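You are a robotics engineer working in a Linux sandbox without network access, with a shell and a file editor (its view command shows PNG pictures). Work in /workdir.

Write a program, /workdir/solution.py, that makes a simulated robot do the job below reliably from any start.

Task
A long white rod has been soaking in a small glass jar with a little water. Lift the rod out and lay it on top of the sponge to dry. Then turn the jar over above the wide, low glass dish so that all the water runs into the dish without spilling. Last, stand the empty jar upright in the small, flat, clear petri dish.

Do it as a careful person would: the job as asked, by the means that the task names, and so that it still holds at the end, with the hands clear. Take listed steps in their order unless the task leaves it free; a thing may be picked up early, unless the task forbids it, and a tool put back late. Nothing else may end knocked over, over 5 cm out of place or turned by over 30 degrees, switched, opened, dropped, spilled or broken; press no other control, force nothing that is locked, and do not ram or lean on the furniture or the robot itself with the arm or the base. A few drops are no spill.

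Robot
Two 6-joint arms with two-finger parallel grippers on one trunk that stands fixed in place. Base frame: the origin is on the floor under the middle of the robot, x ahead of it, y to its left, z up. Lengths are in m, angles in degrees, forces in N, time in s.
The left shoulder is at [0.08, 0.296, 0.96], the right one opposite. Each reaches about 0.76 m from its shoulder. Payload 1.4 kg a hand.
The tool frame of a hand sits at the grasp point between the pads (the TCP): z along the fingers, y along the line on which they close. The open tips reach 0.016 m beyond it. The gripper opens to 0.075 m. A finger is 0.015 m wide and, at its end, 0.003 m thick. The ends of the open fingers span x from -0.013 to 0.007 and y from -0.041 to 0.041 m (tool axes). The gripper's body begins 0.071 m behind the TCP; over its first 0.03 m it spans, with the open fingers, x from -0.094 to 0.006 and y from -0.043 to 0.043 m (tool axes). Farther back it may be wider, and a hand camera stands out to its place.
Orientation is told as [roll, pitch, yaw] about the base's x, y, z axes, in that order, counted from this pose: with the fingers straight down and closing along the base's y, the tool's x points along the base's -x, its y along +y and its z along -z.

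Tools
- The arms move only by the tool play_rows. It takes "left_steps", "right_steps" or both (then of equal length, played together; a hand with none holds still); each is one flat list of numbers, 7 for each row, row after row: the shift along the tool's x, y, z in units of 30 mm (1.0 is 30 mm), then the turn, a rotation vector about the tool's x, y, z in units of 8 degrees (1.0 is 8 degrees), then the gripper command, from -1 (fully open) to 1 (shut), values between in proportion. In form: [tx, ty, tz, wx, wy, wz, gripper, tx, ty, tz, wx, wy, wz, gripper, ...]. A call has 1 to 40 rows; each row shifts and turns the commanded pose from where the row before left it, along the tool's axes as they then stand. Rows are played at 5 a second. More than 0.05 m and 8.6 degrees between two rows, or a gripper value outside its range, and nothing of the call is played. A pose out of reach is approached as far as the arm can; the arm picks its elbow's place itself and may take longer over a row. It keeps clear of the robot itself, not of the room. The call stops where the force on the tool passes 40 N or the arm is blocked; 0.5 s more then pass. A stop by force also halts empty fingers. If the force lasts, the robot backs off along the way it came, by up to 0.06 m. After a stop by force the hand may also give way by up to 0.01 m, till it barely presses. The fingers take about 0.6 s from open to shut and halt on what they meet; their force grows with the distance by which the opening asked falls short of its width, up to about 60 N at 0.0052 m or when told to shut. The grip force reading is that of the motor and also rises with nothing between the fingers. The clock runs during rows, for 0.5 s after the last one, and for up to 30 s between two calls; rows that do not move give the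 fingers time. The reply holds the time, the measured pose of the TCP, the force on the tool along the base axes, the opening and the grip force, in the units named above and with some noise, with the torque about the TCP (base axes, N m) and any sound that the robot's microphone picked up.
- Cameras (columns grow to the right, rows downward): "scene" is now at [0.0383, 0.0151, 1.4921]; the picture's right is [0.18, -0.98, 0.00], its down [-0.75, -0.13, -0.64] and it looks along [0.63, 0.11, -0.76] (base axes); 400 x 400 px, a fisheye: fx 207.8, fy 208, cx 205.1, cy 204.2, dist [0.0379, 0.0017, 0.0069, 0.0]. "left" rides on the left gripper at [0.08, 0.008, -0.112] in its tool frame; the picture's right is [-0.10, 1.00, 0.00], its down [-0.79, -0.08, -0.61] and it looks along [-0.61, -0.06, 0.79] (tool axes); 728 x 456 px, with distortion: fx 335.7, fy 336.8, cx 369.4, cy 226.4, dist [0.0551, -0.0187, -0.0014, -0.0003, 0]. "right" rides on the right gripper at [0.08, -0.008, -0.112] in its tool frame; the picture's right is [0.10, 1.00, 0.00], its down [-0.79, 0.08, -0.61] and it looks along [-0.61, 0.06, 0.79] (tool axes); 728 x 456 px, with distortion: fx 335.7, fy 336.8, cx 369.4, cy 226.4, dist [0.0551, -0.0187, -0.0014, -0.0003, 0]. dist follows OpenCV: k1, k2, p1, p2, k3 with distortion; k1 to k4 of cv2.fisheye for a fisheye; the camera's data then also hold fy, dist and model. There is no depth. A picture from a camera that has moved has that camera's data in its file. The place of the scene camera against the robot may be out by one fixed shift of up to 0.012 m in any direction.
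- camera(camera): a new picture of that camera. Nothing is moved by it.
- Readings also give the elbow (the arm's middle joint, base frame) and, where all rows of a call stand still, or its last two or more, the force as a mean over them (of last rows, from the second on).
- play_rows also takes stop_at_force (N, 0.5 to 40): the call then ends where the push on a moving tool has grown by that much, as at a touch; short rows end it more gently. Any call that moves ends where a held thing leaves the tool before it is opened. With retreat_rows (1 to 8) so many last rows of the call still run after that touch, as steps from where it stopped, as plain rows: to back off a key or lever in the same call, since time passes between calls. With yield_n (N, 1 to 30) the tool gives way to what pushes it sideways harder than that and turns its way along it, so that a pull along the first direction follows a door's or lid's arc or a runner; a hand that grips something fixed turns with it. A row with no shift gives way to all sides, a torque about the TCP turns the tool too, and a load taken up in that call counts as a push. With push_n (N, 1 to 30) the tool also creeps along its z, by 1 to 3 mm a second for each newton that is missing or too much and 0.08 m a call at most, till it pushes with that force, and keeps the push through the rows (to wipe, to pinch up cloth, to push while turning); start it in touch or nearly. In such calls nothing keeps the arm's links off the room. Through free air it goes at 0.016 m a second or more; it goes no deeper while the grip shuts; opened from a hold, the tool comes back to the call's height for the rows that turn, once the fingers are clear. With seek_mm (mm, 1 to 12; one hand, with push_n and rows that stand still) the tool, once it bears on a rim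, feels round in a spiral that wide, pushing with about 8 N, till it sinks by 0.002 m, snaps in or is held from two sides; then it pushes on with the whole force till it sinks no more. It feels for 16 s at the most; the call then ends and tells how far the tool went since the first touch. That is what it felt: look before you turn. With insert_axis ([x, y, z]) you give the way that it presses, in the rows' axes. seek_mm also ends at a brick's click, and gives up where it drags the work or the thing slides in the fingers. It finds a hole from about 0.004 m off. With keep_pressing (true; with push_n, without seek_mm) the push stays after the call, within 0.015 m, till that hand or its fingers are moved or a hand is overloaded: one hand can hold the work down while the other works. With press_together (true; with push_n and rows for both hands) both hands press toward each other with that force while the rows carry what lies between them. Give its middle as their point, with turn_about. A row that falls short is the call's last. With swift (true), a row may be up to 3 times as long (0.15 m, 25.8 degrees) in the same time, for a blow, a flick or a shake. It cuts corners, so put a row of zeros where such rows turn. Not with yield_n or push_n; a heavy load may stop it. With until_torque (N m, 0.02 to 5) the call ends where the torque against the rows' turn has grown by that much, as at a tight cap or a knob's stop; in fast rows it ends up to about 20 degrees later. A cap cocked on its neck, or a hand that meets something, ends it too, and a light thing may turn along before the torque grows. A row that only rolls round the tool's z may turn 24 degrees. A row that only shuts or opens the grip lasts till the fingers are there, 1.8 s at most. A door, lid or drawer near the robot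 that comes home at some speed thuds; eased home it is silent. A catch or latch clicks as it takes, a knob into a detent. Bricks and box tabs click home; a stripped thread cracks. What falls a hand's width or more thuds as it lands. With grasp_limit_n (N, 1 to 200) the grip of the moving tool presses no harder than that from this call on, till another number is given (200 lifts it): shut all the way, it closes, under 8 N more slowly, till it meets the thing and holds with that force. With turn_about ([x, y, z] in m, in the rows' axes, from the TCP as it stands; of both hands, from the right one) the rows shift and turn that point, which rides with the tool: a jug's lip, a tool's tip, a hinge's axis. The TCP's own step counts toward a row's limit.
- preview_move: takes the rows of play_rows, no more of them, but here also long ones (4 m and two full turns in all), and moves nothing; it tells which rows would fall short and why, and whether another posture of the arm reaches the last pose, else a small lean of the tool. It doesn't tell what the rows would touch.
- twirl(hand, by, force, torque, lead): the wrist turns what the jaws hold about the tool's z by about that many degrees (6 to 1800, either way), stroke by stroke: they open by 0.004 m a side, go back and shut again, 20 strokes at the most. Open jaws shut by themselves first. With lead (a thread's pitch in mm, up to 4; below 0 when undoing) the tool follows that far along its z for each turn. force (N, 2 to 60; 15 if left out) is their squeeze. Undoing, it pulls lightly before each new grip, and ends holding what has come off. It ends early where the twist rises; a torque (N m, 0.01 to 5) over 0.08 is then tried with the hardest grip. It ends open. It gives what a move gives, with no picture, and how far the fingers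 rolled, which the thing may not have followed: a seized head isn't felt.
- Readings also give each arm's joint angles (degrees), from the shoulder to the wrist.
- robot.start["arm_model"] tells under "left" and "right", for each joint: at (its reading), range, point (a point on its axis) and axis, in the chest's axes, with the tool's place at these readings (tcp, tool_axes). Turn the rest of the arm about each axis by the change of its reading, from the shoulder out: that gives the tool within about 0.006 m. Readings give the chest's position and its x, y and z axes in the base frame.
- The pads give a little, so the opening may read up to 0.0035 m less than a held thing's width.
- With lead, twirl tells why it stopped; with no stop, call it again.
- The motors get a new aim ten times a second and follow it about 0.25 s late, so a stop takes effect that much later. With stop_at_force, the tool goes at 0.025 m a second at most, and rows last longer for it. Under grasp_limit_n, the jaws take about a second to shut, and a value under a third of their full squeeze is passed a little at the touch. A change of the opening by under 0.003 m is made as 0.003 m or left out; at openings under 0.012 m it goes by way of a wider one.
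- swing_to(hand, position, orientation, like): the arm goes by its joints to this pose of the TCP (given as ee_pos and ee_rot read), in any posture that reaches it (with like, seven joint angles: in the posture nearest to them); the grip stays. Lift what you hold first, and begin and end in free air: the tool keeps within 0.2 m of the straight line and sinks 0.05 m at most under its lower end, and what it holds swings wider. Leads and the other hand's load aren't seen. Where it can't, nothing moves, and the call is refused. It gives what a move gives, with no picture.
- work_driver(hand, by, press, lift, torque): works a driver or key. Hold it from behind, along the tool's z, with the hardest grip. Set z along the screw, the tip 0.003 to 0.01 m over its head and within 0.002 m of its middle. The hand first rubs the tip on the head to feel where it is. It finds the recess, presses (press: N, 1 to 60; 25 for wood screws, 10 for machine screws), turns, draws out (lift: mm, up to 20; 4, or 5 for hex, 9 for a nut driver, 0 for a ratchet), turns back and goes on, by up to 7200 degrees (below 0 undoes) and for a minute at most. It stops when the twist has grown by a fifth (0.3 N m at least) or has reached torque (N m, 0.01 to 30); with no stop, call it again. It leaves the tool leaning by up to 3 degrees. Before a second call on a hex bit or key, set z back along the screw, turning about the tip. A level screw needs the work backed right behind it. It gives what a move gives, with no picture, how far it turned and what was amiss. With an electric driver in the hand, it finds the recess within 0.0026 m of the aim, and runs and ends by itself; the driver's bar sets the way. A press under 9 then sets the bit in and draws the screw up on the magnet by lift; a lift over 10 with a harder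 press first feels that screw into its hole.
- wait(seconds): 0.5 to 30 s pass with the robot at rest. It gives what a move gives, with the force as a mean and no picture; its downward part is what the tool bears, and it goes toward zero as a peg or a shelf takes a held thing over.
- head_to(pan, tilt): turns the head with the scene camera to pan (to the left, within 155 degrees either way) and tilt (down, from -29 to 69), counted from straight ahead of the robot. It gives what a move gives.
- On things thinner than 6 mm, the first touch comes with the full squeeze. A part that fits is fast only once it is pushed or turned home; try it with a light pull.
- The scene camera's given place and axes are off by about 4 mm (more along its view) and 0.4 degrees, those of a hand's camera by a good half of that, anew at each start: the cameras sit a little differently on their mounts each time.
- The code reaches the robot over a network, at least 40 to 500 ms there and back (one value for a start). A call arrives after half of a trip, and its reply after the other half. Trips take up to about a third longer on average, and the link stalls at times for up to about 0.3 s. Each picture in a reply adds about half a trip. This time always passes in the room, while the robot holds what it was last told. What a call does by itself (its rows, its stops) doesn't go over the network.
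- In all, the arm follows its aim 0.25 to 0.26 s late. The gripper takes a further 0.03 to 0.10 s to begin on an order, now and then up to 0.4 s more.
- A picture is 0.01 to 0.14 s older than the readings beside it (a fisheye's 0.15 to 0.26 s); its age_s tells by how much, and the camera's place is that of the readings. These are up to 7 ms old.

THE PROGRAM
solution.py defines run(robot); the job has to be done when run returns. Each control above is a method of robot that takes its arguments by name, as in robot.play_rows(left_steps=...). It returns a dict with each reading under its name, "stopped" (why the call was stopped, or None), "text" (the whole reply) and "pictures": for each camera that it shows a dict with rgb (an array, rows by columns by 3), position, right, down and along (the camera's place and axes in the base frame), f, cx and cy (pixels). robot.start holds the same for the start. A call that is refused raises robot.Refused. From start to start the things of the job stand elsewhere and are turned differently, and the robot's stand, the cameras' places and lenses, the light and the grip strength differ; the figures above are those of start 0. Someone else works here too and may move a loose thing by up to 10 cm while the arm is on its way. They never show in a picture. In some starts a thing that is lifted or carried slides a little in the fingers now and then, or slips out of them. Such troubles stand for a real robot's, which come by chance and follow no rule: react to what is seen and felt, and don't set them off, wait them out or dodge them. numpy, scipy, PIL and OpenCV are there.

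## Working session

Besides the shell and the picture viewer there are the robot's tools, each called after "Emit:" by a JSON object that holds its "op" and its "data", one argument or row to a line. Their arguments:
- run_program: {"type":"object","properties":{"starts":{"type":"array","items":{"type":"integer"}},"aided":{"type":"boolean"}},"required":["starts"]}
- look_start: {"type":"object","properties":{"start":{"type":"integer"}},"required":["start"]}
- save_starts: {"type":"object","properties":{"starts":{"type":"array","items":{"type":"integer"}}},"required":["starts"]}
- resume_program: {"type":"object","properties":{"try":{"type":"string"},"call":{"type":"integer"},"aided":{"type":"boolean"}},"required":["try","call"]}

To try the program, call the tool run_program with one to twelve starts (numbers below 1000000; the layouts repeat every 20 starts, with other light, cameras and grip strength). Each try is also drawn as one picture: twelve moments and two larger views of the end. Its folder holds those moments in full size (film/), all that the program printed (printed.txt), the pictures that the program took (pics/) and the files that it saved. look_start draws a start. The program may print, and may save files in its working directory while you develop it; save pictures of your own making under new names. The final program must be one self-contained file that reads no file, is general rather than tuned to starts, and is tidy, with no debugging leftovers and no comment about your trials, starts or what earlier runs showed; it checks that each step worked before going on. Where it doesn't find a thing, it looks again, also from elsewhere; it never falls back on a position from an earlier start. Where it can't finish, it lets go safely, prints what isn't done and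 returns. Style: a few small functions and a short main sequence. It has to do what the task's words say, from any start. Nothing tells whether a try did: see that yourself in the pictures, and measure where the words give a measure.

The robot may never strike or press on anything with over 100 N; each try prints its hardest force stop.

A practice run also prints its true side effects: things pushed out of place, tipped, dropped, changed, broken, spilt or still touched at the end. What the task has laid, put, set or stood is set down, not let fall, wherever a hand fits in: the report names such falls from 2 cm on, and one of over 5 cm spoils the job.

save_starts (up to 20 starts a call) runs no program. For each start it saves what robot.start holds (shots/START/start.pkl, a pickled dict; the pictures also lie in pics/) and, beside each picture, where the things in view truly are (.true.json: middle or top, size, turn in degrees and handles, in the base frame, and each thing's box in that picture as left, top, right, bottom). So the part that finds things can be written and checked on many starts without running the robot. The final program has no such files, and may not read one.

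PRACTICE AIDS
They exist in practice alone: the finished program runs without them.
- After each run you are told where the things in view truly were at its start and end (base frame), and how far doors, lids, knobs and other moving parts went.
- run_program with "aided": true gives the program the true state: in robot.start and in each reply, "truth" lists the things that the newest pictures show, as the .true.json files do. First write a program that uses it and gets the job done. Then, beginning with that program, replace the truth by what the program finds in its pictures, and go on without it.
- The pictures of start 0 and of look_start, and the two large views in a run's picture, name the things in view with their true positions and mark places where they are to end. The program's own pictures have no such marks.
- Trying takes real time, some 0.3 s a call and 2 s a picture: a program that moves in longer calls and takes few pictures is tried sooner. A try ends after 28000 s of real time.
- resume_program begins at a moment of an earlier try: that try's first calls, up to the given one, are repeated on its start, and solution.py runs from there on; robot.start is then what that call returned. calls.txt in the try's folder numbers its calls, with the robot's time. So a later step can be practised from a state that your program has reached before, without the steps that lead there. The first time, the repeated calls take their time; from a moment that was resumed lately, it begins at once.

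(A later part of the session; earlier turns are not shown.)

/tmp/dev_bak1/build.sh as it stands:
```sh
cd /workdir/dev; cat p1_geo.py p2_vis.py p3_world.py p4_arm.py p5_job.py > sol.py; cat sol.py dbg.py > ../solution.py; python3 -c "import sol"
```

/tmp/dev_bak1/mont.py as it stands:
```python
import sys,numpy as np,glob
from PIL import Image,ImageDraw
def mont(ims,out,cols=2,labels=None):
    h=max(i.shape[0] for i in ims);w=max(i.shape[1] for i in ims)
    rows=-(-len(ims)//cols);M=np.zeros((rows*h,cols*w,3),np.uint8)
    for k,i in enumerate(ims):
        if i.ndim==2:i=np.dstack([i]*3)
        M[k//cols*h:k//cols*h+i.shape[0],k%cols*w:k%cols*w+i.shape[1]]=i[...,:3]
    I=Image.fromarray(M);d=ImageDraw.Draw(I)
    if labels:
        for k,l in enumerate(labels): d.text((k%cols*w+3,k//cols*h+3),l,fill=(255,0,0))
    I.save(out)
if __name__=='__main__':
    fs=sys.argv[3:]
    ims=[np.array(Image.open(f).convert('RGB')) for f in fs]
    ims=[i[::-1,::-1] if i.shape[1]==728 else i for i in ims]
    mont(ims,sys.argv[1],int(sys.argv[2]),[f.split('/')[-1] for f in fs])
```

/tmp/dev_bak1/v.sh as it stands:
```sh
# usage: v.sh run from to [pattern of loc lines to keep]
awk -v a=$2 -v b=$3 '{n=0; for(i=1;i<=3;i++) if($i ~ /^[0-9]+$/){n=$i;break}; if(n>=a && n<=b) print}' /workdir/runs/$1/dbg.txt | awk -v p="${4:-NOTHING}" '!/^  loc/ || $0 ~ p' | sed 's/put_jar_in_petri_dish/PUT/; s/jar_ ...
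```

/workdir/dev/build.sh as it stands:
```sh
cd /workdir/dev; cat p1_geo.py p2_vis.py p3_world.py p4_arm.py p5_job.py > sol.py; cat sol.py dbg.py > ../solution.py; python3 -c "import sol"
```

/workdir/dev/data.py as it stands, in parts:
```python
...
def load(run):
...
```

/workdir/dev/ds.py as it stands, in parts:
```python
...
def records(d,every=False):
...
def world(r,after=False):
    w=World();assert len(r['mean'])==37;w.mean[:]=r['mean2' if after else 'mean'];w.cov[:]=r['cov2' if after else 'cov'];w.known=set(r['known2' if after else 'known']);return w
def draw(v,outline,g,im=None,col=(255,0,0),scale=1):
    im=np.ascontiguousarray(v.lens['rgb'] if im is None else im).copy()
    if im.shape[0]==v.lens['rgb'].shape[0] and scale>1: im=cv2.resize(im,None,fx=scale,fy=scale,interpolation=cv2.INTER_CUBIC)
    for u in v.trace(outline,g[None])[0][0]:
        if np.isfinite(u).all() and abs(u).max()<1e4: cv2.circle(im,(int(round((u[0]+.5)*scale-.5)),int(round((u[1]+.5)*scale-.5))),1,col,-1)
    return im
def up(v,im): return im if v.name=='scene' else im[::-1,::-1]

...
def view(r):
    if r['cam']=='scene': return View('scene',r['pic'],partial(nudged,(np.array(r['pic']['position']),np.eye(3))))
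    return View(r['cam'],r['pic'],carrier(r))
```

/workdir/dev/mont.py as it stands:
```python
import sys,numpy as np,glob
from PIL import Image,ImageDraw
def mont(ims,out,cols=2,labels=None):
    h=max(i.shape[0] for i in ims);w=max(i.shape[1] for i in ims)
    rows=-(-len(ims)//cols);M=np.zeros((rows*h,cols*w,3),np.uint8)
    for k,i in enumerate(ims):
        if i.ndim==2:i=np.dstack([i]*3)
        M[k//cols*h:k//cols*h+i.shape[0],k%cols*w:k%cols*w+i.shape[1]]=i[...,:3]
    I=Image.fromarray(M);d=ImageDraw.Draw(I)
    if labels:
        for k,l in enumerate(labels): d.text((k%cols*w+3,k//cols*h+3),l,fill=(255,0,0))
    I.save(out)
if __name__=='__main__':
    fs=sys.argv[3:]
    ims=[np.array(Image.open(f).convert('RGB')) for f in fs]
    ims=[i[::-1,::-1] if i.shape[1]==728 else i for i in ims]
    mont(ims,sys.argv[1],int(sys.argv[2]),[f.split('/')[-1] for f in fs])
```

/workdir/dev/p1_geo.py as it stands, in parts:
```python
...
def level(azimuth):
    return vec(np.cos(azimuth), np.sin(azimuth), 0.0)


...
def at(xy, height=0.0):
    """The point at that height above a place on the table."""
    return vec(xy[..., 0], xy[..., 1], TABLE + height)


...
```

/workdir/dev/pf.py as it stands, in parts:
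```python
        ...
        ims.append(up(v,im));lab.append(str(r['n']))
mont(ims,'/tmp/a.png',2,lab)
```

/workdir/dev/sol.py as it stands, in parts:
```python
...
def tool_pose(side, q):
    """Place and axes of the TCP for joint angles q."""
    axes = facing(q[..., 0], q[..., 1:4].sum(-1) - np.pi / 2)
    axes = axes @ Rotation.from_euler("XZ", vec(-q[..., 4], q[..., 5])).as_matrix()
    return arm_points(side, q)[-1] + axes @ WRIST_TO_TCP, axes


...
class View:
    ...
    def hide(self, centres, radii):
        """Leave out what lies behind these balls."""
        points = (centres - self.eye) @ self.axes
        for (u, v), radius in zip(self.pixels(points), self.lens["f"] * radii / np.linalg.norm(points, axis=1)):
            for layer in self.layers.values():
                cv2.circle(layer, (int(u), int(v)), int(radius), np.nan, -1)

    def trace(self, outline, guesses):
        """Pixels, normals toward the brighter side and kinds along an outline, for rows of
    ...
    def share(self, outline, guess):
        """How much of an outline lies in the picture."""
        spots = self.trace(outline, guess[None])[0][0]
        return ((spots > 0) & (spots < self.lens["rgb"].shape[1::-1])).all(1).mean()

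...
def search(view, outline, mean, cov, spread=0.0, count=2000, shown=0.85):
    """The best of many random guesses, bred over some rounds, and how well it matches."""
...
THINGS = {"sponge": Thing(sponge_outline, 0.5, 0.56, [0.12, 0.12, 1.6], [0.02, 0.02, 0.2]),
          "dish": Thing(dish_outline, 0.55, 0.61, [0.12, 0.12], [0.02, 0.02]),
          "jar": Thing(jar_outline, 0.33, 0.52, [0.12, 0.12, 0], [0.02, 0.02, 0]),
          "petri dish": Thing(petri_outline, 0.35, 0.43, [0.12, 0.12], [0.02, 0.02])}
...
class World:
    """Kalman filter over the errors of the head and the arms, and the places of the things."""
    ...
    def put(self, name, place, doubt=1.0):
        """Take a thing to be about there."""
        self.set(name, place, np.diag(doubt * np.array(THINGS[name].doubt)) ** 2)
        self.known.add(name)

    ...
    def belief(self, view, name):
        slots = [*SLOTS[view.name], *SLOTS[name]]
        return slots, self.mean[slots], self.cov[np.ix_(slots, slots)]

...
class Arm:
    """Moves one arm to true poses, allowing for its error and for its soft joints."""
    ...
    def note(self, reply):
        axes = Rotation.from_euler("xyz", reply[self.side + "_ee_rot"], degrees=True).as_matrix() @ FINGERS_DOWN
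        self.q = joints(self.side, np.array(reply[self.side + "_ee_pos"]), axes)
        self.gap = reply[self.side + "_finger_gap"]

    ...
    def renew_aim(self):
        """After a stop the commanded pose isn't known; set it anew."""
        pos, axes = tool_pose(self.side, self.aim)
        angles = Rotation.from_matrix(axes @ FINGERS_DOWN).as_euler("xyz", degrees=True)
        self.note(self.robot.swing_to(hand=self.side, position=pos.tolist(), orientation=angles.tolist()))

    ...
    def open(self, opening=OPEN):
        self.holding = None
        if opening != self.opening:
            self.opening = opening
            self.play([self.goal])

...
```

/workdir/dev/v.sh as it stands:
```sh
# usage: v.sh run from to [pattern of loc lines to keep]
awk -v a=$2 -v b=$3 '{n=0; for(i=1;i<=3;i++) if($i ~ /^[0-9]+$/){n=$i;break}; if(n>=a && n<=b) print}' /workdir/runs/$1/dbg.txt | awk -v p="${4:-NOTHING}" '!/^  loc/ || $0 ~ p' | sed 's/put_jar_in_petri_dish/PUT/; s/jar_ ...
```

```bash
cd /workdir/dev; cat > /tmp/x.py <<'EOF'
import sys; sys.path.insert(0,'/workdir/dev')
from ds import *
np.set_printoptions(precision=3,suppress=True,linewidth=170)
st,L=pickle.load(open('/workdir/runs/032_start3/log.pkl','rb'))
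for e in L[93:97]+L[100:103]:
    r=e['reply'];print(e['n'],e['name'],len(e['args'].get('left_steps',[]))//7,r['left_ee_pos'],r['left_ee_rot'],r['left_contact_force'],r['left_joint angles'] if 'left_joint angles' in r else [k for k in r],r['clock'])
print(L[95]['reply']['text'])
rows=np.array(L[95]['args']['left_steps']).reshape(-1,7);print(rows.round(2))
EOF
python3 /tmp/x.py
```

```text
94 wait 0 [0.6561, 0.1946, 1.126] [-110.7, 29.1, 93.2] [-1.7, 1.2, -1.8] [13.3, 36.3, 0.0, 102.5, -68.8, 115.6, 111.8] 279.3
95 play_rows 33 [0.6597, 0.202, 1.0931] [-2.8, -64.4, -3.9] [2.3, -0.6, 0.6] [9.7, 33.0, 0.0, 58.2, 24.3, 92.4, 2.5] 286.7
96 play_rows 26 [0.6526, 0.0201, 0.975] [-1.5, -51.9, -22.4] [11.7, -5.5, 0.7] [25.4, 61.2, 0.0, 26.2, 40.7, 90.9, 1.9] 292.6
97 swing_to 0 [0.653, 0.0197, 0.9727] [-1.5, -51.8, -22.4] [-5.6, 3.0, -3.7] [25.4, 61.5, 0.0, 26.2, 40.5, 90.9, 1.9] 293.6
101 play_rows 21 [0.6618, 0.0118, 1.0328] [-2.1, -60.4, -22.7] [-6.6, 3.0, -4.5] [25.6, 58.3, 0.0, 24.4, 36.9, 90.4, 1.4] 308.6
102 play_rows 5 [0.6621, 0.0119, 1.0319] [-2.6, -60.3, -22.1] [-8.4, 3.8, -5.4] [25.6, 58.5, 0.0, 24.0, 37.1, 90.4, 1.7] 310.4
103 play_rows 9 [0.663, 0.0117, 1.021] [-2.6, -59.9, -22.1] [-9.6, 4.4, -6.4] [25.5, 57.3, 0.0, 28.7, 34.0, 90.4, 1.7] 313.0
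clock: 292.6
left_ee_pos: [0.6526, 0.0201, 0.975]
left_ee_rot: [-1.5, -51.9, -22.4]
left_contact_force: [11.7, -5.5, 0.7]
left_moment: [0.03, 0.13, 0.0]
left_finger_gap: 0.0649
left_finger_force: 56.2
left_joint angles: [25.4, 61.2, 0.0, 26.2, 40.7, 90.9, 1.9]
left_elbow: [0.2868, 0.1919, 1.0869]
right_ee_pos: [0.2777, -0.2979, 1.0951]
right_ee_rot: [2.3, -35.1, -1.1]
right_contact_force: [0.8, -0.1, -1.1]
right_moment: [0.01, 0.0, 0.05]
right_finger_gap: 0.075
right_finger_force: 0.1
right_joint angles: [-1.2, -28.1, 0.0, 102.4, 70.6, 87.7, 0.0]
right_elbow: [-0.044, -0.2978, 1.1933]
left joints allow a turn about the tool's z of: [120.0, -110.0]
chest position: [-0.0, 0.0001, 0.9602]
chest axes: [[1.0, 0.0, 0.0], [0.0, 1.0, 0.0], [0.0, 0.0, 1.0]]
head pan, tilt: [-0.1, 45.0]
stops so far: 1, the hardest at 40 N
stopped in row 25 (left hand): the force on the tool passed its limit at 40 N (the readings are from after the stop); the commanded pose is now the measured one
[[-0.15  0.02 -0.29  0.02 -0.01  0.02  1.  ]
 [-0.16  0.01 -0.39 -0.    0.05  0.    1.  ]
 [-0.4  -0.01 -0.59 -0.02 -0.05 -0.02  1.  ]
 [-0.34 -0.26 -0.41  0.11 -0.03  0.04  1.  ]
 [ 0.23 -0.63  0.27  0.23  0.24  0.12  1.  ]
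 [-0.12 -0.62 -0.06  0.22  0.06  0.1   1.  ]
 [-0.11 -0.62 -0.07  0.22  0.06  0.1   1.  ]
 [-0.09 -0.62 -0.08  0.22  0.06  0.1   1.  ]
 [-0.07 -0.62 -0.09  0.22  0.06  0.11  1.  ]
 [-0.05 -0.62 -0.1   0.22  0.06  0.11  1.  ]
 [-0.03 -0.62 -0.11  0.22  0.06  0.11  1.  ]
 [-0.01 -0.62 -0.12  0.22  0.06  0.11  1.  ]
 [ 0.1  -0.31  0.25  0.11  0.03  0.05  1.  ]
 [ 0.06 -0.    0.62 -0.01 -0.14 -0.02  1.  ]
 [ 0.34  0.04  0.62 -0.03  0.05 -0.01  1.  ]
 [ 0.26 -0.    0.57  0.   -0.   -0.    1.  ]
 [ 0.28 -0.    0.56  0.   -0.   -0.    1.  ]
 [ 0.31 -0.    0.55  0.   -0.   -0.    1.  ]
 [ 0.33 -0.    0.54  0.   -0.   -0.    1.  ]
 [ 0.35 -0.    0.52  0.   -0.   -0.    1.  ]
 [ 0.25  0.    0.36  0.   -0.   -0.    1.  ]
 [ 0.11  0.    0.15  0.   -0.   -0.    1.  ]
 [ 0.    0.    0.    0.    0.    0.    1.  ]
 [-0.15 -0.   -0.16  0.   -0.02 -0.    1.  ]
 [ 0.    0.    0.    0.    0.    0.    1.  ]
 [ 0.    0.    0.    0.    0.    0.    1.  ]]
```

```bash
cd /workdir/dev; cat > /tmp/x.py <<'EOF'
import sys,glob; sys.path.insert(0,'/workdir/dev')
from ds import *
np.set_printoptions(precision=1,suppress=True,linewidth=170)
D=[]
for d in sorted(glob.glob('/workdir/runs/03[012]_*')+glob.glob('/workdir/runs/029_*')):
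    try: st,L=pickle.load(open(d+'/log.pkl','rb'))
    except Exception as e: continue
    for e in L:
        if e['name']=='play_rows':
            s='left' if 'left_steps' in e['args'] else 'right';r=e['reply']
            D.append((r[s+'_joint angles'][3],np.linalg.norm(r[s+'_contact_force']),r[s+'_contact_force'][0],e['holds'][s][0] is not None))
D=np.array(D)
for a,b in ((0,23),(23,25),(25,27),(27,30),(30,35),(35,40),(40,50),(50,70),(70,200)):
    m=(D[:,0]>=a)&(D[:,0]<b)
    if m.any(): print(a,b,m.sum(),np.percentile(D[m,1],[50,90,100]),np.percentile(D[m,2],[0,100]))
print(st['arm_model']['left'])
EOF
python3 /tmp/x.py
```

```text
0 23 5 [5.7 7.2 8.1] [-5.3  1.2]
23 25 30 [ 5.1  8.6 10.7] [-8.4  8.1]
25 27 38 [ 4.4 10.4 33.6] [-27.8  12.5]
27 30 34 [ 4.5  8.8 12.3] [-9.6  8.3]
30 35 71 [ 5.4  7.7 13.9] [-8.3 12.1]
35 40 116 [ 4.1  7.6 10.5] [-7.1  9.3]
40 50 299 [ 3.9  6.8 10.3] [-8.1  8.3]
50 70 567 [ 2.8  5.4 10.4] [-8.2  8.9]
70 200 750 [2.1 4.2 7.5] [-6.4  6.5]
{'at': [0.0, 7.85, 0.0, 118.2, 53.29, 90.45, -0.23], 'range': [[-148.0, 173.0], [-88.0, 118.0], [0.0, 0.0], [2.0, 175.0], [-88.0, 88.0], [2.0, 178.0], [-118.0, 118.0]], 'point': [[0.06, 0.3, -0.0409], [0.08, 0.3, 0.0], [0.08, 0.3, 0.0], [0.1161, 0.3, 0.2615], [0.3494, 0.3, 0.1658], [0.3898, 0.3, 0.0923], [0.3507, 0.3003, 0.0566]], 'axis': [[0.0, 0.0, -1.0], [0.0, 1.0, 0.0], [0.0, 0.0, 0.0], [0.0, 1.0, 0.0], [0.0, 1.0, 0.0], [0.9999, 0.0, 0.0115], [-0.0115, -0.0079, 0.9999]], 'slides': [False, False, False, False, False, False, False], 'tcp': [0.3082, 0.3015, -0.0749], 'tool_axes': [[-0.9999, 0.004, -0.0114], [0.0039, 1.0, 0.0079], [0.0115, 0.0079, -0.9999]]}
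```

```bash
cd /workdir/dev; cat > /tmp/mk.py <<'EOF'
import pickle,numpy as np
st,L=pickle.load(open('/workdir/runs/032_start3/log.pkl','rb'))
rows=L[95]['args']['left_steps']
open('/workdir/solution.py','w').write('''
import numpy as np
ROWS=np.array(%r).reshape(-1,7)
def show(t,r): print(t,r['left_ee_pos'],r['left_contact_force'],r['left_joint angles'],r['stopped'])
def run(robot):
    r=robot.play_rows(left_steps=ROWS.ravel().tolist());show('all',r)
'''%rows)
EOF
python3 /tmp/mk.py; sed -n 94,98p ../runs/032_start3/calls.txt | cut -c1-150
```

```text
94 279.3 s wait
95 286.7 s play_rows
96 292.6 s play_rows
97 293.6 s swing_to
98 300.5 s play_rows
```

Emit:
{"op": "resume_program", "data": {
  "try": "032_start3",
  "call": 95
}}

```text
start 3: the program ran to its end; ended at 293 s after 1 calls; force stops 1, the hardest at 40 N; side effects: rod jar is still touched; picture: runs/033_start3/film.png
truly, at the start (base frame, m): white stirring rod middle [0.686, 0.007, 0.98], turned -45.0 degrees; sponge middle [0.584, -0.048, 0.896]; rod jar middle [0.672, 0.021, 0.935], turned -45.0 degrees; crystallising dish middle [0.658, 0.223, 0.922], turned 50.0 degrees; petri dish middle [0.627, -0.176, 0.887], turned 38.0 degrees; lab wipes box middle [0.581, 0.504, 1.051], turned -56.0 degrees; masking tape roll middle [0.806, -0.22, 0.904], turned -45.0 degrees
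truly, at the end (base frame, m): white stirring rod middle [0.59, -0.056, 0.916], turned 40.0 degrees; sponge middle [0.582, -0.052, 0.896]; rod jar middle [0.645, 0.032, 0.947], turned -46.0 degrees; crystallising dish middle [0.658, 0.223, 0.922], turned 50.0 degrees; petri dish middle [0.627, -0.176, 0.887], turned 38.0 degrees; masking tape roll middle [0.806, -0.22, 0.904], turned -45.0 degrees
truly, parts that move: grey spray bottle trigger turns from 0 (shut) to 20 (open) degrees: -0 at the start, -0 to -0 on the way, -0 at the end
all [0.6515, 0.0202, 0.969] [9.4, -4.4, 0.1] [25.5, 62.0, 0.0, 25.5, 41.5, 91.0, 1.8] stopped in row 25 (left hand): the force on the tool passed its limit at 40 N (the readings are from after the stop); the commanded pose is now the measured one
```

```bash
cd /workdir; python3 - <<'EOF'
s=open('solution.py').read()
s=s[:s.index('def run')]+'''def run(robot):
    r=robot.play_rows(left_steps=ROWS[:19].ravel().tolist());show('0-18',r)
    for i in range(19,26):
        r=robot.play_rows(left_steps=ROWS[i].tolist());show(i,r)
        if r['stopped']: break
    for i in range(4):
        r=robot.play_rows(left_steps=[-.05,0,.08,0,0,0,1]);show('more',r)
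        if r['stopped']: break
'''
open('solution.py','w').write(s)
EOF
```

```text
(no output)
```

Emit:
{"op": "resume_program", "data": {
  "try": "032_start3",
  "call": 95
}}

```text
start 3: the program ran to its end; ended at 298 s after 7 calls; force stops 1, the hardest at 40 N; side effects: rod jar is still touched; picture: runs/034_start3/film.png
truly, at the start (base frame, m): white stirring rod middle [0.686, 0.007, 0.98], turned -45.0 degrees; sponge middle [0.584, -0.048, 0.896]; rod jar middle [0.672, 0.021, 0.935], turned -45.0 degrees; crystallising dish middle [0.658, 0.223, 0.922], turned 50.0 degrees; petri dish middle [0.627, -0.176, 0.887], turned 38.0 degrees; lab wipes box middle [0.581, 0.504, 1.051], turned -56.0 degrees; masking tape roll middle [0.806, -0.22, 0.904], turned -45.0 degrees
truly, at the end (base frame, m): white stirring rod middle [0.59, -0.056, 0.916], turned 40.0 degrees; sponge middle [0.582, -0.052, 0.896]; rod jar middle [0.643, 0.033, 0.952], turned -46.0 degrees; crystallising dish middle [0.658, 0.223, 0.922], turned 50.0 degrees; petri dish middle [0.627, -0.176, 0.887], turned 38.0 degrees; masking tape roll middle [0.806, -0.22, 0.904], turned -45.0 degrees
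0-18 [0.6468, 0.0224, 1.0598] [-9.5, 4.9, -5.7] [25.5, 54.8, 0.0, 23.9, 41.7, 91.0, 1.8] None
19 [0.6554, 0.0178, 1.0474] [-3.3, 1.9, -3.7] [25.5, 56.7, 0.0, 23.8, 39.3, 91.1, 1.8] None
20 [0.6542, 0.0196, 0.9841] [13.1, -5.3, 0.0] [25.4, 60.3, 0.0, 26.7, 39.8, 91.0, 1.8] stopped in row 1 (left hand): the force on the tool passed its limit at 40 N (the readings are from after the stop); the commanded pose is now the measured one
more [0.6582, 0.0176, 1.0134] [-10.1, 4.2, -4.0] [25.4, 59.5, 0.0, 24.0, 39.6, 91.0, 1.8] None
more [0.6524, 0.0201, 0.9786] [-27.7, 13.2, -12.2] [25.4, 61.1, 0.0, 25.9, 40.9, 91.0, 1.8] None
more [0.6524, 0.0201, 0.9785] [-27.3, 13.5, -12.2] [25.4, 61.1, 0.0, 25.9, 40.9, 91.0, 1.8] None
more [0.6524, 0.0201, 0.9784] [-27.9, 12.7, -12.5] [25.4, 61.1, 0.0, 25.9, 40.9, 91.0, 1.8] None
```

View /workdir/runs/034_start3/film.png

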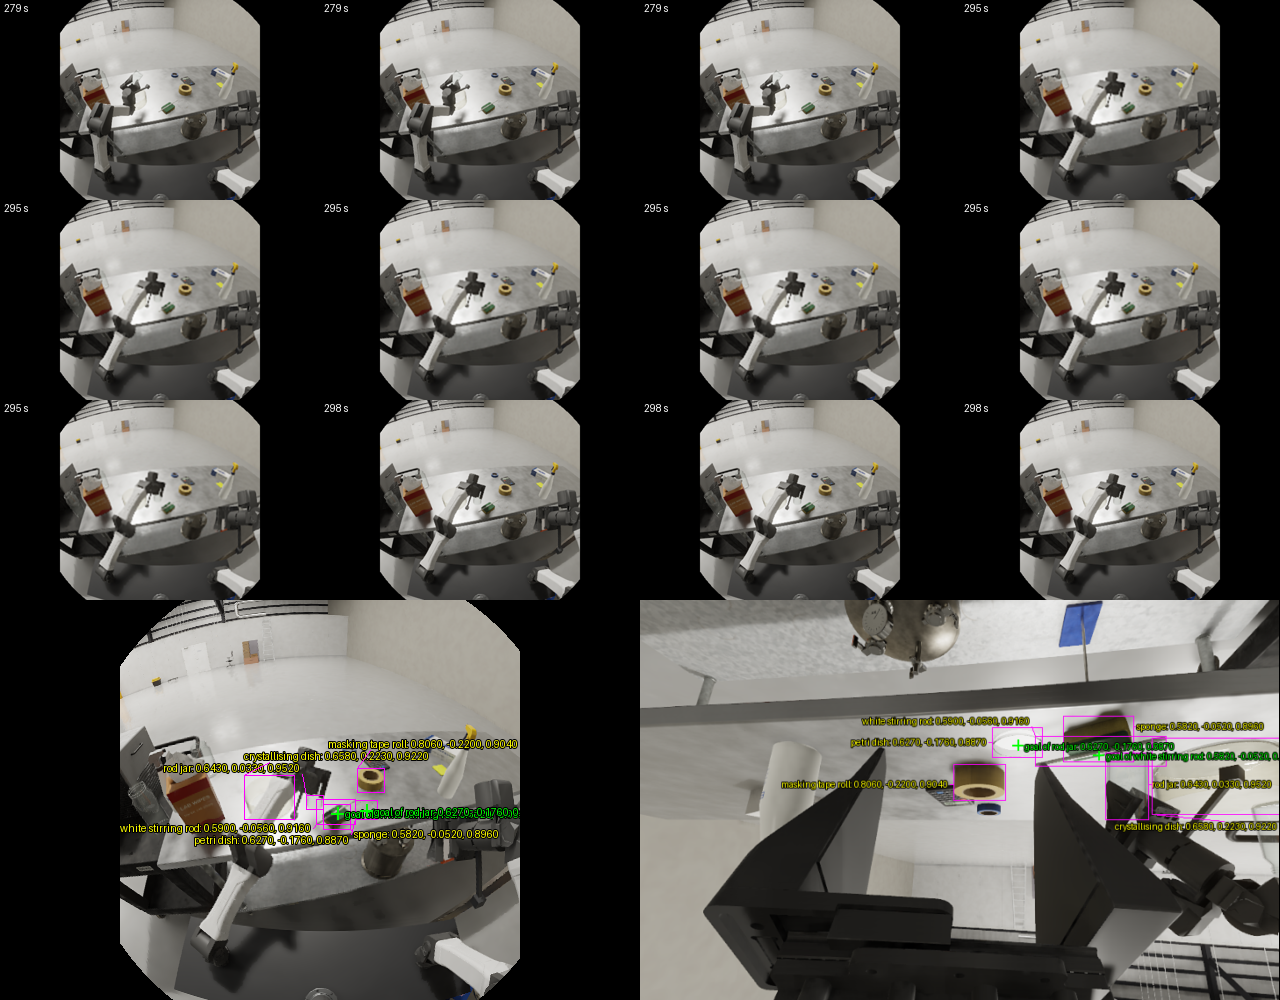

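```bash
cd /workdir; python3 - <<'EOF'
s=open('dev/sol.py').read()
s+='''
def run(robot):
    w=World();a=Arm(robot,w,'left')
    def go(q0,q1,n=1):
        pos,axes=tool_pose('left',np.linspace(q0,q1,n+1))
        shifts=np.einsum("nji,nj->ni",axes[:-1],np.diff(pos,axis=0))/0.03
        turns=Rotation.from_matrix(axes[:-1].transpose(0,2,1)@axes[1:]).as_rotvec(degrees=True)/8
        rows=np.vstack([np.c_[shifts,turns,[1]*n],[[0,0,0,0,0,0,1]]*3])
        r=robot.play_rows(left_steps=rows.ravel().tolist());a.note(r)
        print('aim',np.degrees(q1[1:4]).round(1),'is',np.degrees(a.q[1:4]).round(1),r['left_joint angles'][3],'dz %.0f'%((r['left_ee_pos'][2]-pos[-1,2])*1e3),r['left_contact_force'],r['stopped'],[l for l in r['text'].split('\\n') if 'reach' in l])
        return r['stopped']
    for base in (np.radians([-25.5,46,40,33,1,-2]),):
        a.aim=base.copy();a.renew_aim();q=base
        for e in (32,28,26,24,23,22,21,20.5,20,19.5,19,18,17):
            d=np.radians(e)-base[2];q1=base+d*np.array([0,-.5,1,-.5,0,0])
            if go(q,q1,2): break
            q=q1
'''
open('solution.py','w').write(s)
EOF
```

```text
(no output)
```

Emit:
{"op": "resume_program", "data": {
  "try": "032_start3",
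  "call": 95
}}

```text
start 3: the program ran to its end; ended at 306 s after 11 calls; force stops 1, the hardest at 40 N; side effects: rod jar is still touched; picture: runs/035_start3/film.png
truly, at the start (base frame, m): white stirring rod middle [0.686, 0.007, 0.98], turned -45.0 degrees; sponge middle [0.584, -0.048, 0.896]; rod jar middle [0.672, 0.021, 0.935], turned -45.0 degrees; crystallising dish middle [0.658, 0.223, 0.922], turned 50.0 degrees; petri dish middle [0.627, -0.176, 0.887], turned 38.0 degrees; lab wipes box middle [0.581, 0.504, 1.051], turned -56.0 degrees; masking tape roll middle [0.806, -0.22, 0.904], turned -45.0 degrees
truly, at the end (base frame, m): white stirring rod middle [0.59, -0.056, 0.916], turned 40.0 degrees; sponge middle [0.582, -0.052, 0.896]; rod jar middle [0.628, 0.036, 0.978], turned -46.0 degrees; crystallising dish middle [0.658, 0.223, 0.922], turned 50.0 degrees; petri dish middle [0.627, -0.176, 0.887], turned 38.0 degrees; masking tape roll middle [0.806, -0.22, 0.904], turned -45.0 degrees
aim [50. 32. 37.] is [50.3 33.3 38.8] 33.3 dz -18 [-8.4, 3.9, -6.8] None []
aim [52. 28. 39.] is [53.1 27.6 41.5] 27.5 dz -17 [-2.6, 0.4, -3.2] None []
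aim [53. 26. 40.] is [53.7 25.6 42.5] 25.9 dz -13 [-9.8, 4.9, -6.0] None []
aim [54. 24. 41.] is [54.7 24.3 43. ] 24.1 dz -16 [-7.4, 3.9, -4.8] None []
aim [54.5 23.  41.5] is [54.7 24.2 43.1] 24.1 dz -16 [-6.6, 3.4, -4.8] None []
aim [55. 22. 42.] is [55.6 22.2 44.1] 23.1 dz -15 [-5.7, 2.8, -4.1] None []
aim [55.5 21.  42.5] is [55.5 22.5 43.9] 23.1 dz -15 [-5.6, 3.6, -4.4] None []
aim [55.8 20.5 42.8] is [55.3 22.8 43.7] 23.1 dz -15 [-5.8, 3.0, -3.8] None []
aim [56. 20. 43.] is [55.2 23.  43.6] 23.1 dz -15 [-5.5, 2.3, -3.6] None []
aim [56.2 19.5 43.2] is [58.8 24.2 47.1] 24.1 dz -72 [9.9, -4.2, 1.0] stopped in row 4 (left hand): the force on the tool passed its limit at 40 N (the readings are from after the stop); the commanded pose is now the measured one []
```

```bash
cd /workdir/dev; sh build.sh; cat > ev3.py <<'EOF'
import sys,glob,os
from ds import *
rng=np.random.default_rng(1);out=[]
SZ={'jar':(.045,(0.01,.04,.07,.1)),'petri dish':(.052,(.01,)),'dish':(.125,(.02,.06)),'sponge':(.065,(.02,))}
for d in sys.argv[2:]:
    try: R=list(records(d))
    except Exception as e: print(d,e);continue
    for r in R:
        if rng.random()>(.3 if r['cam']!='scene' else .15): continue
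        w=world(r,True)
        for name in SZ:
            if name not in w.known or name not in r['T'] or (name=='petri dish' and r['cam']=='scene'): continue
            if np.linalg.norm(w[name][:2]-r['T'][name]['centre'][:2])>.02 or (r['T'][name].get('tilt') or 0)>3: continue
            v=view(r);o=THINGS[name].outline;w0=world(r);w0.mean[:]=w.mean
            if name not in w0.known: w0.put(name,w[name],.3)
            _,m,c=w0.belief(v,name);sh=v.share(o,m);shown=.5 if r['cam']=='scene' else .7
            t=search(v,o,m,c,shown=shown)[1]
            m2=m.copy();m2[6:8]+=rng.uniform(.02,.1)*level(rng.uniform(0,7))[:2];f=search(v,o,m2,c,shown=shown)[1];sh2=v.share(o,m2)
            v.hide(at(w[name],np.array(SZ[name][1])),SZ[name][0]*1.1)
            g=search(v,o,m,c,THINGS[name].spread,10000)[1]
            out.append((d,r['n'],r['cam'],name,sh,t,sh2,f,g,r['stack'][-3:],r['stack']))
    pickle.dump(out,open(sys.argv[1],'wb'))
EOF
ls -d ../runs/03[012]_* | tr '\n' ' '; (timeout 560 python3 ev3.py /tmp/e1.pkl ../runs/031_* ../runs/030_* & timeout 560 python3 ev3.py /tmp/e2.pkl ../runs/032_*; wait)
```

```text
../runs/030_start10 ../runs/030_start17 ../runs/030_start2 ../runs/030_start3 ../runs/030_start5 ../runs/030_start8 ../runs/031_start10 ../runs/031_start17 ../runs/031_start2 ../runs/031_start3 ../runs/031_start5 ../runs/031_start8 ../runs/032_start17 ../runs/032_start2 ../runs/032_start22 ../runs/032_start23 ../runs/032_start26 ../runs/032_start3 Traceback (most recent call last):
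  File "/workdir/dev/ev3.py", line 10, in <module>
    w=world(r,True)
  File "/workdir/dev/ds.py", line 24, in world
    w=World();assert len(r['mean'])==37;w.mean[:]=r['mean2' if after else 'mean'];w.cov[:]=r['cov2' if after else 'cov'];w.known=set(r['known2' if after else 'known']);return w
                     ^^^^^^^^^^^^^^^^^^
AssertionError
```

```bash
cd /workdir/dev; cat > /tmp/x.py <<'EOF'
import pickle,numpy as np
np.set_printoptions(precision=2,suppress=True,linewidth=170)
O=pickle.load(open('/tmp/e1.pkl','rb'))+pickle.load(open('/tmp/e2.pkl','rb'))
for name in ('jar','petri dish','dish','sponge'):
    for head in (0,1):
        o=[x for x in O if x[3]==name and (x[2]=='scene')==head]
        if not o: continue
        A=np.array([x[4:9] for x in o])
        print(name,'head' if head else 'hand',len(o))
        for lo,hi in ((0,.35),(.35,.7),(.7,.95),(.95,1.1)):
            m=(A[:,0]>=lo)&(A[:,0]<hi);m2=(A[:,2]>=lo)&(A[:,2]<hi)
            print('   share',lo,hi,'true',m.sum(),np.percentile(A[m,1],[0,5,25,50,100]) if m.any() else '','false near',m2.sum(),np.percentile(A[m2,3],[50,90,97,100]) if m2.any() else '')
        print('   false roam',np.percentile(A[:,4],[50,90,97,100]))
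EOF
python3 /tmp/x.py
```

```text
jar hand 99
   share 0 0.35 true 5 [-0.    0.01  0.03  0.12  0.39] false near 7 [0.1  0.2  0.26 0.29]
   share 0.35 0.7 true 7 [0.12 0.15 0.31 0.39 0.45] false near 7 [0.33 0.39 0.4  0.41]
   share 0.7 0.95 true 10 [0.67 0.68 0.69 0.71 0.79] false near 13 [0.24 0.34 0.49 0.56]
   share 0.95 1.1 true 77 [0.29 0.45 0.6  0.64 0.82] false near 72 [0.18 0.46 0.64 0.69]
   false roam [0.32 0.43 0.48 0.58]
jar head 43
   share 0 0.35 true 0  false near 0 
   share 0.35 0.7 true 0  false near 0 
   share 0.7 0.95 true 0  false near 0 
   share 0.95 1.1 true 43 [-0.    0.04  0.63  0.66  0.76] false near 43 [0.18 0.42 0.5  0.56]
   false roam [0.33 0.42 0.44 0.46]
petri dish hand 122
   share 0 0.35 true 32 [-0.   -0.   -0.   -0.    0.43] false near 30 [-0. -0. -0. -0.]
   share 0.35 0.7 true 10 [-0.19 -0.06  0.43  0.5   0.71] false near 11 [-0.05  0.22  0.4   0.48]
   share 0.7 0.95 true 6 [0.43 0.46 0.56 0.6  0.75] false near 6 [-0.06  0.08  0.14  0.16]
   share 0.95 1.1 true 74 [0.29 0.39 0.61 0.66 0.8 ] false near 75 [-0.08  0.19  0.32  0.48]
   false roam [0.02 0.35 0.54 0.64]
dish hand 133
   share 0 0.35 true 22 [-0.   -0.   -0.    0.02  0.41] false near 24 [0.01 0.23 0.35 0.45]
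   share 0.35 0.7 true 28 [0.13 0.38 0.5  0.58 0.73] false near 24 [0.2  0.46 0.48 0.51]
   share 0.7 0.95 true 2 [0.66 0.67 0.72 0.77 0.89] false near 8 [0.12 0.2  0.27 0.31]
   share 0.95 1.1 true 81 [0.57 0.79 0.83 0.85 0.92] false near 77 [0.16 0.61 0.81 0.84]
   false roam [0.32 0.42 0.47 0.59]
dish head 59
   share 0 0.35 true 0  false near 0 
   share 0.35 0.7 true 0  false near 0 
   share 0.7 0.95 true 0  false near 0 
   share 0.95 1.1 true 59 [0.1  0.3  0.74 0.81 0.9 ] false near 59 [0.1  0.38 0.71 0.78]
   false roam [0.3  0.33 0.36 0.41]
sponge hand 134
   share 0 0.35 true 31 [-0.   -0.   -0.   -0.    0.41] false near 37 [-0.    0.06  0.11  0.29]
   share 0.35 0.7 true 39 [0.34 0.37 0.44 0.5  0.75] false near 30 [0.04 0.22 0.3  0.36]
   share 0.7 0.95 true 12 [0.41 0.52 0.64 0.7  0.88] false near 10 [0.06 0.34 0.5  0.57]
   share 0.95 1.1 true 52 [0.52 0.61 0.63 0.68 0.86] false near 57 [0.07 0.52 0.64 0.82]
   false roam [0.12 0.28 0.35 0.47]
sponge head 59
   share 0 0.35 true 0  false near 0 
   share 0.35 0.7 true 0  false near 0 
   share 0.7 0.95 true 0  false near 0 
   share 0.95 1.1 true 59 [-0.    0.52  0.7   0.75  0.86] false near 59 [0.02 0.35 0.58 0.64]
   false roam [0.14 0.18 0.22 0.23]
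```

```bash
cd /workdir/dev; cat > /tmp/x.py <<'EOF'
import sys; sys.path.insert(0,'/workdir/dev')
from ds import *
from mont import mont
O=pickle.load(open('/tmp/e1.pkl','rb'))+pickle.load(open('/tmp/e2.pkl','rb'))
SZ={'jar':(.045,(0.01,.04,.07,.1)),'petri dish':(.052,(.01,))}
ims=[];lab=[];C={}
def rec(d,n):
    if d not in C: C[d]={r['n']:r for r in records(d)}
    return C[d][n]
for name,k,cnt in (('petri dish',8,6),('jar',8,2),('petri dish',5,4),('jar',5,4)):
    o=[x for x in O if x[3]==name and x[2]!='scene' and (k==8 or x[4]>.9)]
    o.sort(key=lambda x:-x[8] if k==8 else x[5])
    for x in o[:cnt]:
        r=rec(x[0],x[1]);v=view(r);w=world(r,True);w0=world(r);w0.mean[:]=w.mean
        if name not in w0.known: w0.put(name,w[name],.3)
        _,m,c=w0.belief(v,name);ol=THINGS[name].outline
        if k==8: v.hide(at(w[name],np.array(SZ[name][1])),SZ[name][0]*1.1);g,s=search(v,ol,m,c,THINGS[name].spread,10000)
        else: g,s=search(v,ol,m,c,shown=.7)
        u=v.trace(ol,g[None])[0][0];cc=np.clip(u.mean(0),[160,120],[728-160,456-120]).astype(int)
        im=(draw(v,ol,g) if k==8 else v.lens['rgb'])[cc[1]-120:cc[1]+120,cc[0]-160:cc[0]+160];ims.append(up(v,im));lab.append('%s %d %s %.2f'%(x[0][8:],x[1],'F' if k==8 else 'T',s))
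mont(ims,'/tmp/a.png',4,lab)
EOF
python3 /tmp/x.py
```

```text
(no output)
```

View /tmp/a.png

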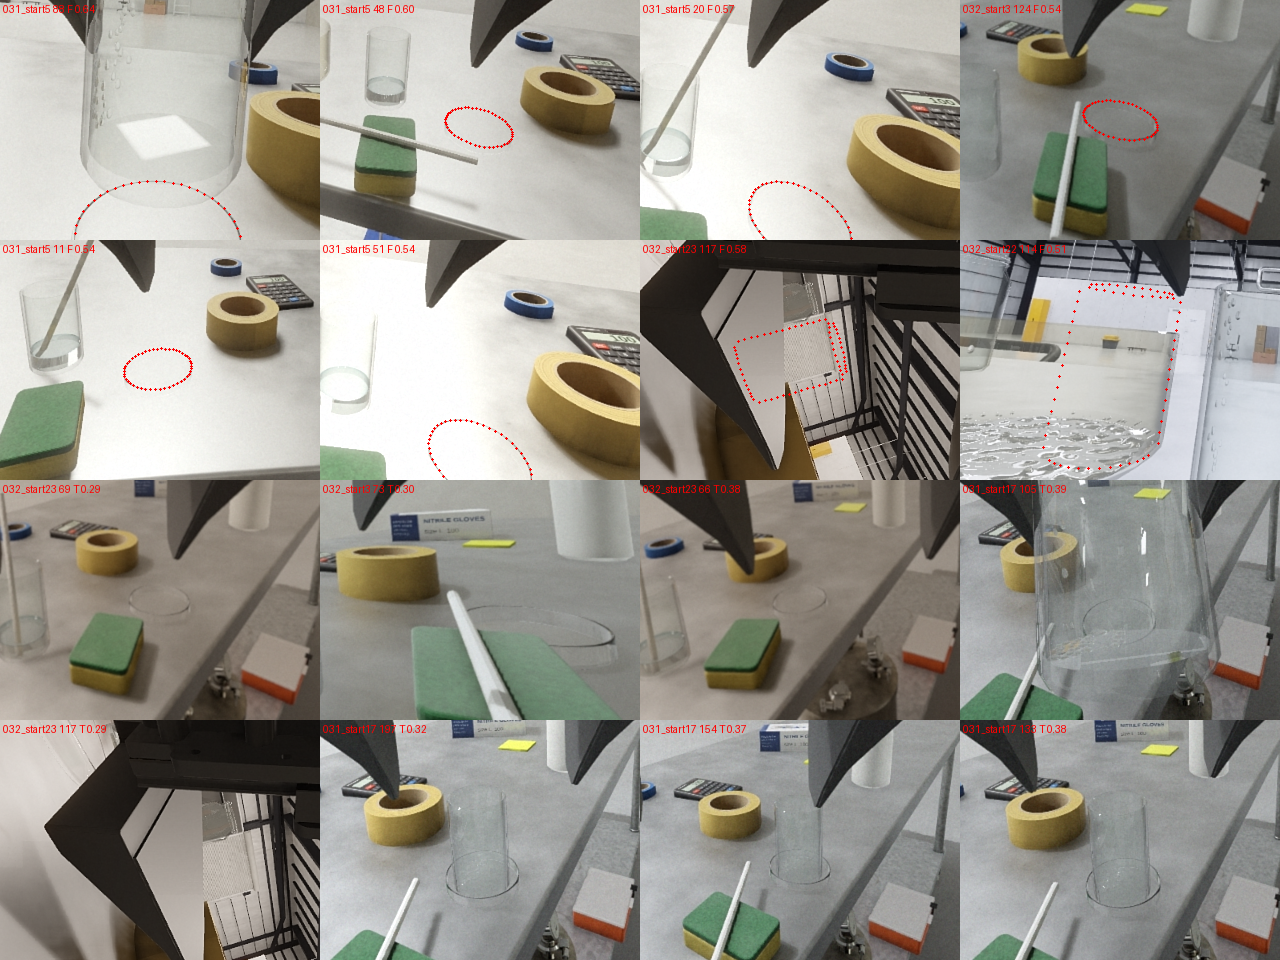

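```bash
cd /workdir/dev; sh v.sh 032_start23 48 195 "rod (in|on)" | grep -v settle | cut -c1-110 | head -100
```

```text
== 48 128.7 park
== 49 137.6 rod_is_drying>find_rod>spot
 loc 51 left rod in jar -- [0.43, 0.46] [ 0.676 0.019 -0.249 0.478] 
 loc 54 left rod in jar -- [0.37, 0.37] [ 0.676 0.019 -0.25 0.478] 
 loc 57 left rod in jar -- [0.43, 0.48] [ 0.675 0.02 -0.247 0.478] 
 loc 60 left rod in jar -- [0.22, 0.44] [ 0.676 0.02 -0.248 0.478] 
 loc 63 left rod on sponge -- [0.45] [ 0.587 -0.05 0. 0. 0. ] 
 loc 66 left rod on sponge -- [0.46] [ 0.587 -0.05 0. 0. 0. ] 
 loc 69 left rod on sponge -- [0.45] [ 0.587 -0.05 0. 0. 0. ] 
 loc 72 left rod on sponge -- [0.48] [ 0.588 -0.05 0. 0. 0. ] 
 loc 75 left rod on table JUMP [0.77] [ 0.787 -0.404 -1.042 1.648] [ 95. -423.]
 loc 78 left rod on table JUMP [0.06, 0.81] [ 0.941 -0.269 -0.391 1.882] [ 249. -288.]
 loc 81 left rod on table JUMP [0.66, 0.86] [ 0.925 -0.194 -0.796 1.958] [ 233. -213.]
 loc 84 left rod on table OK [0.83, 0.89] [ 0.931 -0.199 -0.802 1.954] [ 239. -218.]
TROUBLE 84 the rod can't be reached
== 85 227.3 park
== 86 236.3 rod_is_drying>find_rod>spot
 loc 88 right rod on table JUMP [0.46, 0.84] [ 0.826 -0.3 0.185 2.087] [ 134. -319.]
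 loc 91 right rod on table JUMP [0.62, 0.88] [ 0.83 -0.312 0.534 2.073] [ 138. -331.]
 loc 94 right rod on table JUMP [0.59, 0.85] [ 0.857 -0.319 -0.391 1.938] [ 165. -338.]
 loc 97 right rod on table JUMP [0.78, 0.9] [ 0.83 -0.312 -0.134 2.059] [ 138. -331.]
 loc 100 right rod on table JUMP [0.78] [ 0.767 -0.196 0.134 2.036] [ 75. -215.]
 loc 103 right rod on table JUMP [0.54, 0.82] [ 0.826 -0.309 -0.093 2.018] [ 134. -328.]
 loc 106 right rod on table JUMP [0.75, 0.89] [ 0.856 -0.319 -0.387 1.945] [ 164. -338.]
 loc 109 right rod on table OK [0.91, 0.88] [ 0.858 -0.319 -0.384 1.942] [ 166. -338.]
== 110 295.2 dry_rod>take_rod
 loc 111 right rod on table -- [0.2] [ 0.858 -0.319 -0.381 1.942] [ 166. -338.]
== 112 305.4 dry_rod>take_rod>look_again>find>spot
 loc 114 right rod on table OK [0.84, 0.88] [ 0.859 -0.318 -0.38 1.941] [ 167. -337.]
== 115 312.5 dry_rod>take_rod>look_again
== 116 322.5 dry_rod>take_rod
 loc 117 right rod on table -- [0.44] [ 0.859 -0.318 -0.38 1.941] [ 167. -337.]
== 118 326.1 dry_rod>take_rod>look_again>find>spot
 loc 120 right rod on table OK [0.9, 0.88] [ 0.86 -0.318 -0.381 1.94 ] [ 168. -337.]
== 121 333.1 dry_rod>take_rod>look_again
== 122 343.3 dry_rod>take_rod
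TROUBLE 124 the fingers missed the rod
== 125 351.0 rod_is_drying>find_rod>spot
 ~ 125 ape roll [0.807, -0.216, 0.904] tilt 0
 loc 128 right rod on table OK [0.9, 0.88] [ 0.86 -0.318 -0.382 1.939] [ 168. -337.]
== 129 359.7 dry_rod>take_rod
 loc 130 right rod on table -- [0.45] [ 0.86 -0.318 -0.382 1.939] [ 168. -337.]
== 131 369.6 dry_rod>take_rod>look_again>find>spot
 loc 133 right rod on table OK [0.91, 0.86] [ 0.86 -0.319 -0.383 1.939] [ 168. -338.]
== 134 376.7 dry_rod>take_rod>look_again
== 135 386.6 dry_rod>take_rod
 loc 138 right rod on table -- [0.41] [ 0.86 -0.319 -0.383 1.939] [ 168. -338.]
== 139 393.0 dry_rod>take_rod>look_again>find>spot
 loc 141 right rod on table OK [0.92, 0.93] [ 0.861 -0.319 -0.384 1.938] [ 169. -338.]
== 142 400.0 dry_rod>take_rod>look_again
== 143 410.1 dry_rod>take_rod
TROUBLE 146 the fingers missed the rod
== 147 419.5 rod_is_drying>find_rod>spot
 ~ 147 ape roll [0.807, -0.214, 0.904] tilt 0
 loc 150 right rod on table OK [0.9, 0.91] [ 0.861 -0.319 -0.384 1.938] [ 169. -338.]
== 151 427.4 dry_rod>take_rod
 loc 152 right rod on table -- [0.42] [ 0.861 -0.319 -0.384 1.938] [ 169. -338.]
== 153 437.4 dry_rod>take_rod>look_again>find>spot
 loc 155 right rod on table OK [0.9, 0.86] [ 0.862 -0.319 -0.384 1.934] [ 170. -338.]
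== 156 444.4 dry_rod>take_rod>look_again
== 157 454.2 dry_rod>take_rod
 loc 158 right rod on table -- [0.17] [ 0.862 -0.318 -0.382 1.934] [ 170. -337.]
== 159 457.0 dry_rod>take_rod>look_again>find>spot
 loc 161 right rod on table OK [0.88, 0.9] [ 0.863 -0.318 -0.382 1.933] [ 171. -337.]
== 162 464.4 dry_rod>take_rod>look_again
== 163 474.6 dry_rod>take_rod
 ~ 164 ape roll [0.809, -0.212, 0.904] tilt 0
TROUBLE 169 the fingers missed the rod
== 170 489.9 rod_is_drying>find_rod>spot
 ~ 170 ape roll [0.81, -0.207, 0.903] tilt 0
 ~ 171 ape roll [0.808, -0.205, 0.904] tilt 0
 loc 173 right rod on table OK [0.83, 0.86] [ 0.861 -0.318 -0.384 1.933] [ 169. -337.]
== 174 497.8 dry_rod>take_rod
 loc 179 right rod on table -- [0.19] [ 0.862 -0.317 -0.382 1.934] [ 170. -336.]
== 180 515.3 dry_rod>take_rod>look_again>find>spot
 loc 182 right rod on table JUMP [0.8, 0.93] [ 0.971 -0.299 0.029 1.945] [ 279. -318.]
 loc 185 right rod on table JUMP [0.77, 0.86] [ 0.976 -0.254 0.732 1.959] [ 284. -273.]
 loc 188 right rod on table JUMP [0.68, 0.9] [ 0.99 -0.268 -0.475 1.806] [ 298. -287.]
 loc 191 right rod on table OK [0.89, 0.86] [ 0.992 -0.27 -0.484 1.808] [ 300. -289.]
TROUBLE 191 the rod on table has moved
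== 192 543.4 rod_is_drying>find_rod>spot
 loc 194 right rod on table OK [0.9, 0.9] [ 0.993 -0.272 -0.489 1.802] [ 301. -291.]
TROUBLE 194 the rod can't be reached
== 195 550.5 park
```

```bash
cd /workdir/dev; python3 - <<'EOF'
from ds import *
from mont import mont
ims=[];lab=[]
for r in records('../runs/032_start23'):
    for n,name in ((51,'rod in jar'),(57,'rod in jar'),(60,'rod in jar'),(47,'rod in jar'),(75,'rod on table'),(78,'rod on table'),(84,'rod on table'),(88,'rod on table'),(100,'rod on table'),(109,'rod on table'),(185,'rod on table'),(191,'rod on table')):
      if r['n']==n:
        v=view(r);w=world(r,True);g=w.belief(v,name)[1];o=THINGS[name][0]
        u=v.trace(o,g[None])[0][0];c=np.clip(u.mean(0),[160,130],[728-160,456-130]).astype(int)
        im=(draw(v,o,g) if n>60 else v.lens['rgb'])[c[1]-130:c[1]+130,c[0]-160:c[0]+160];ims.append(up(v,im));lab.append(str(r['n']))
mont(ims,'/tmp/a.png',4,lab)
EOF
```

```text
(no output)
```

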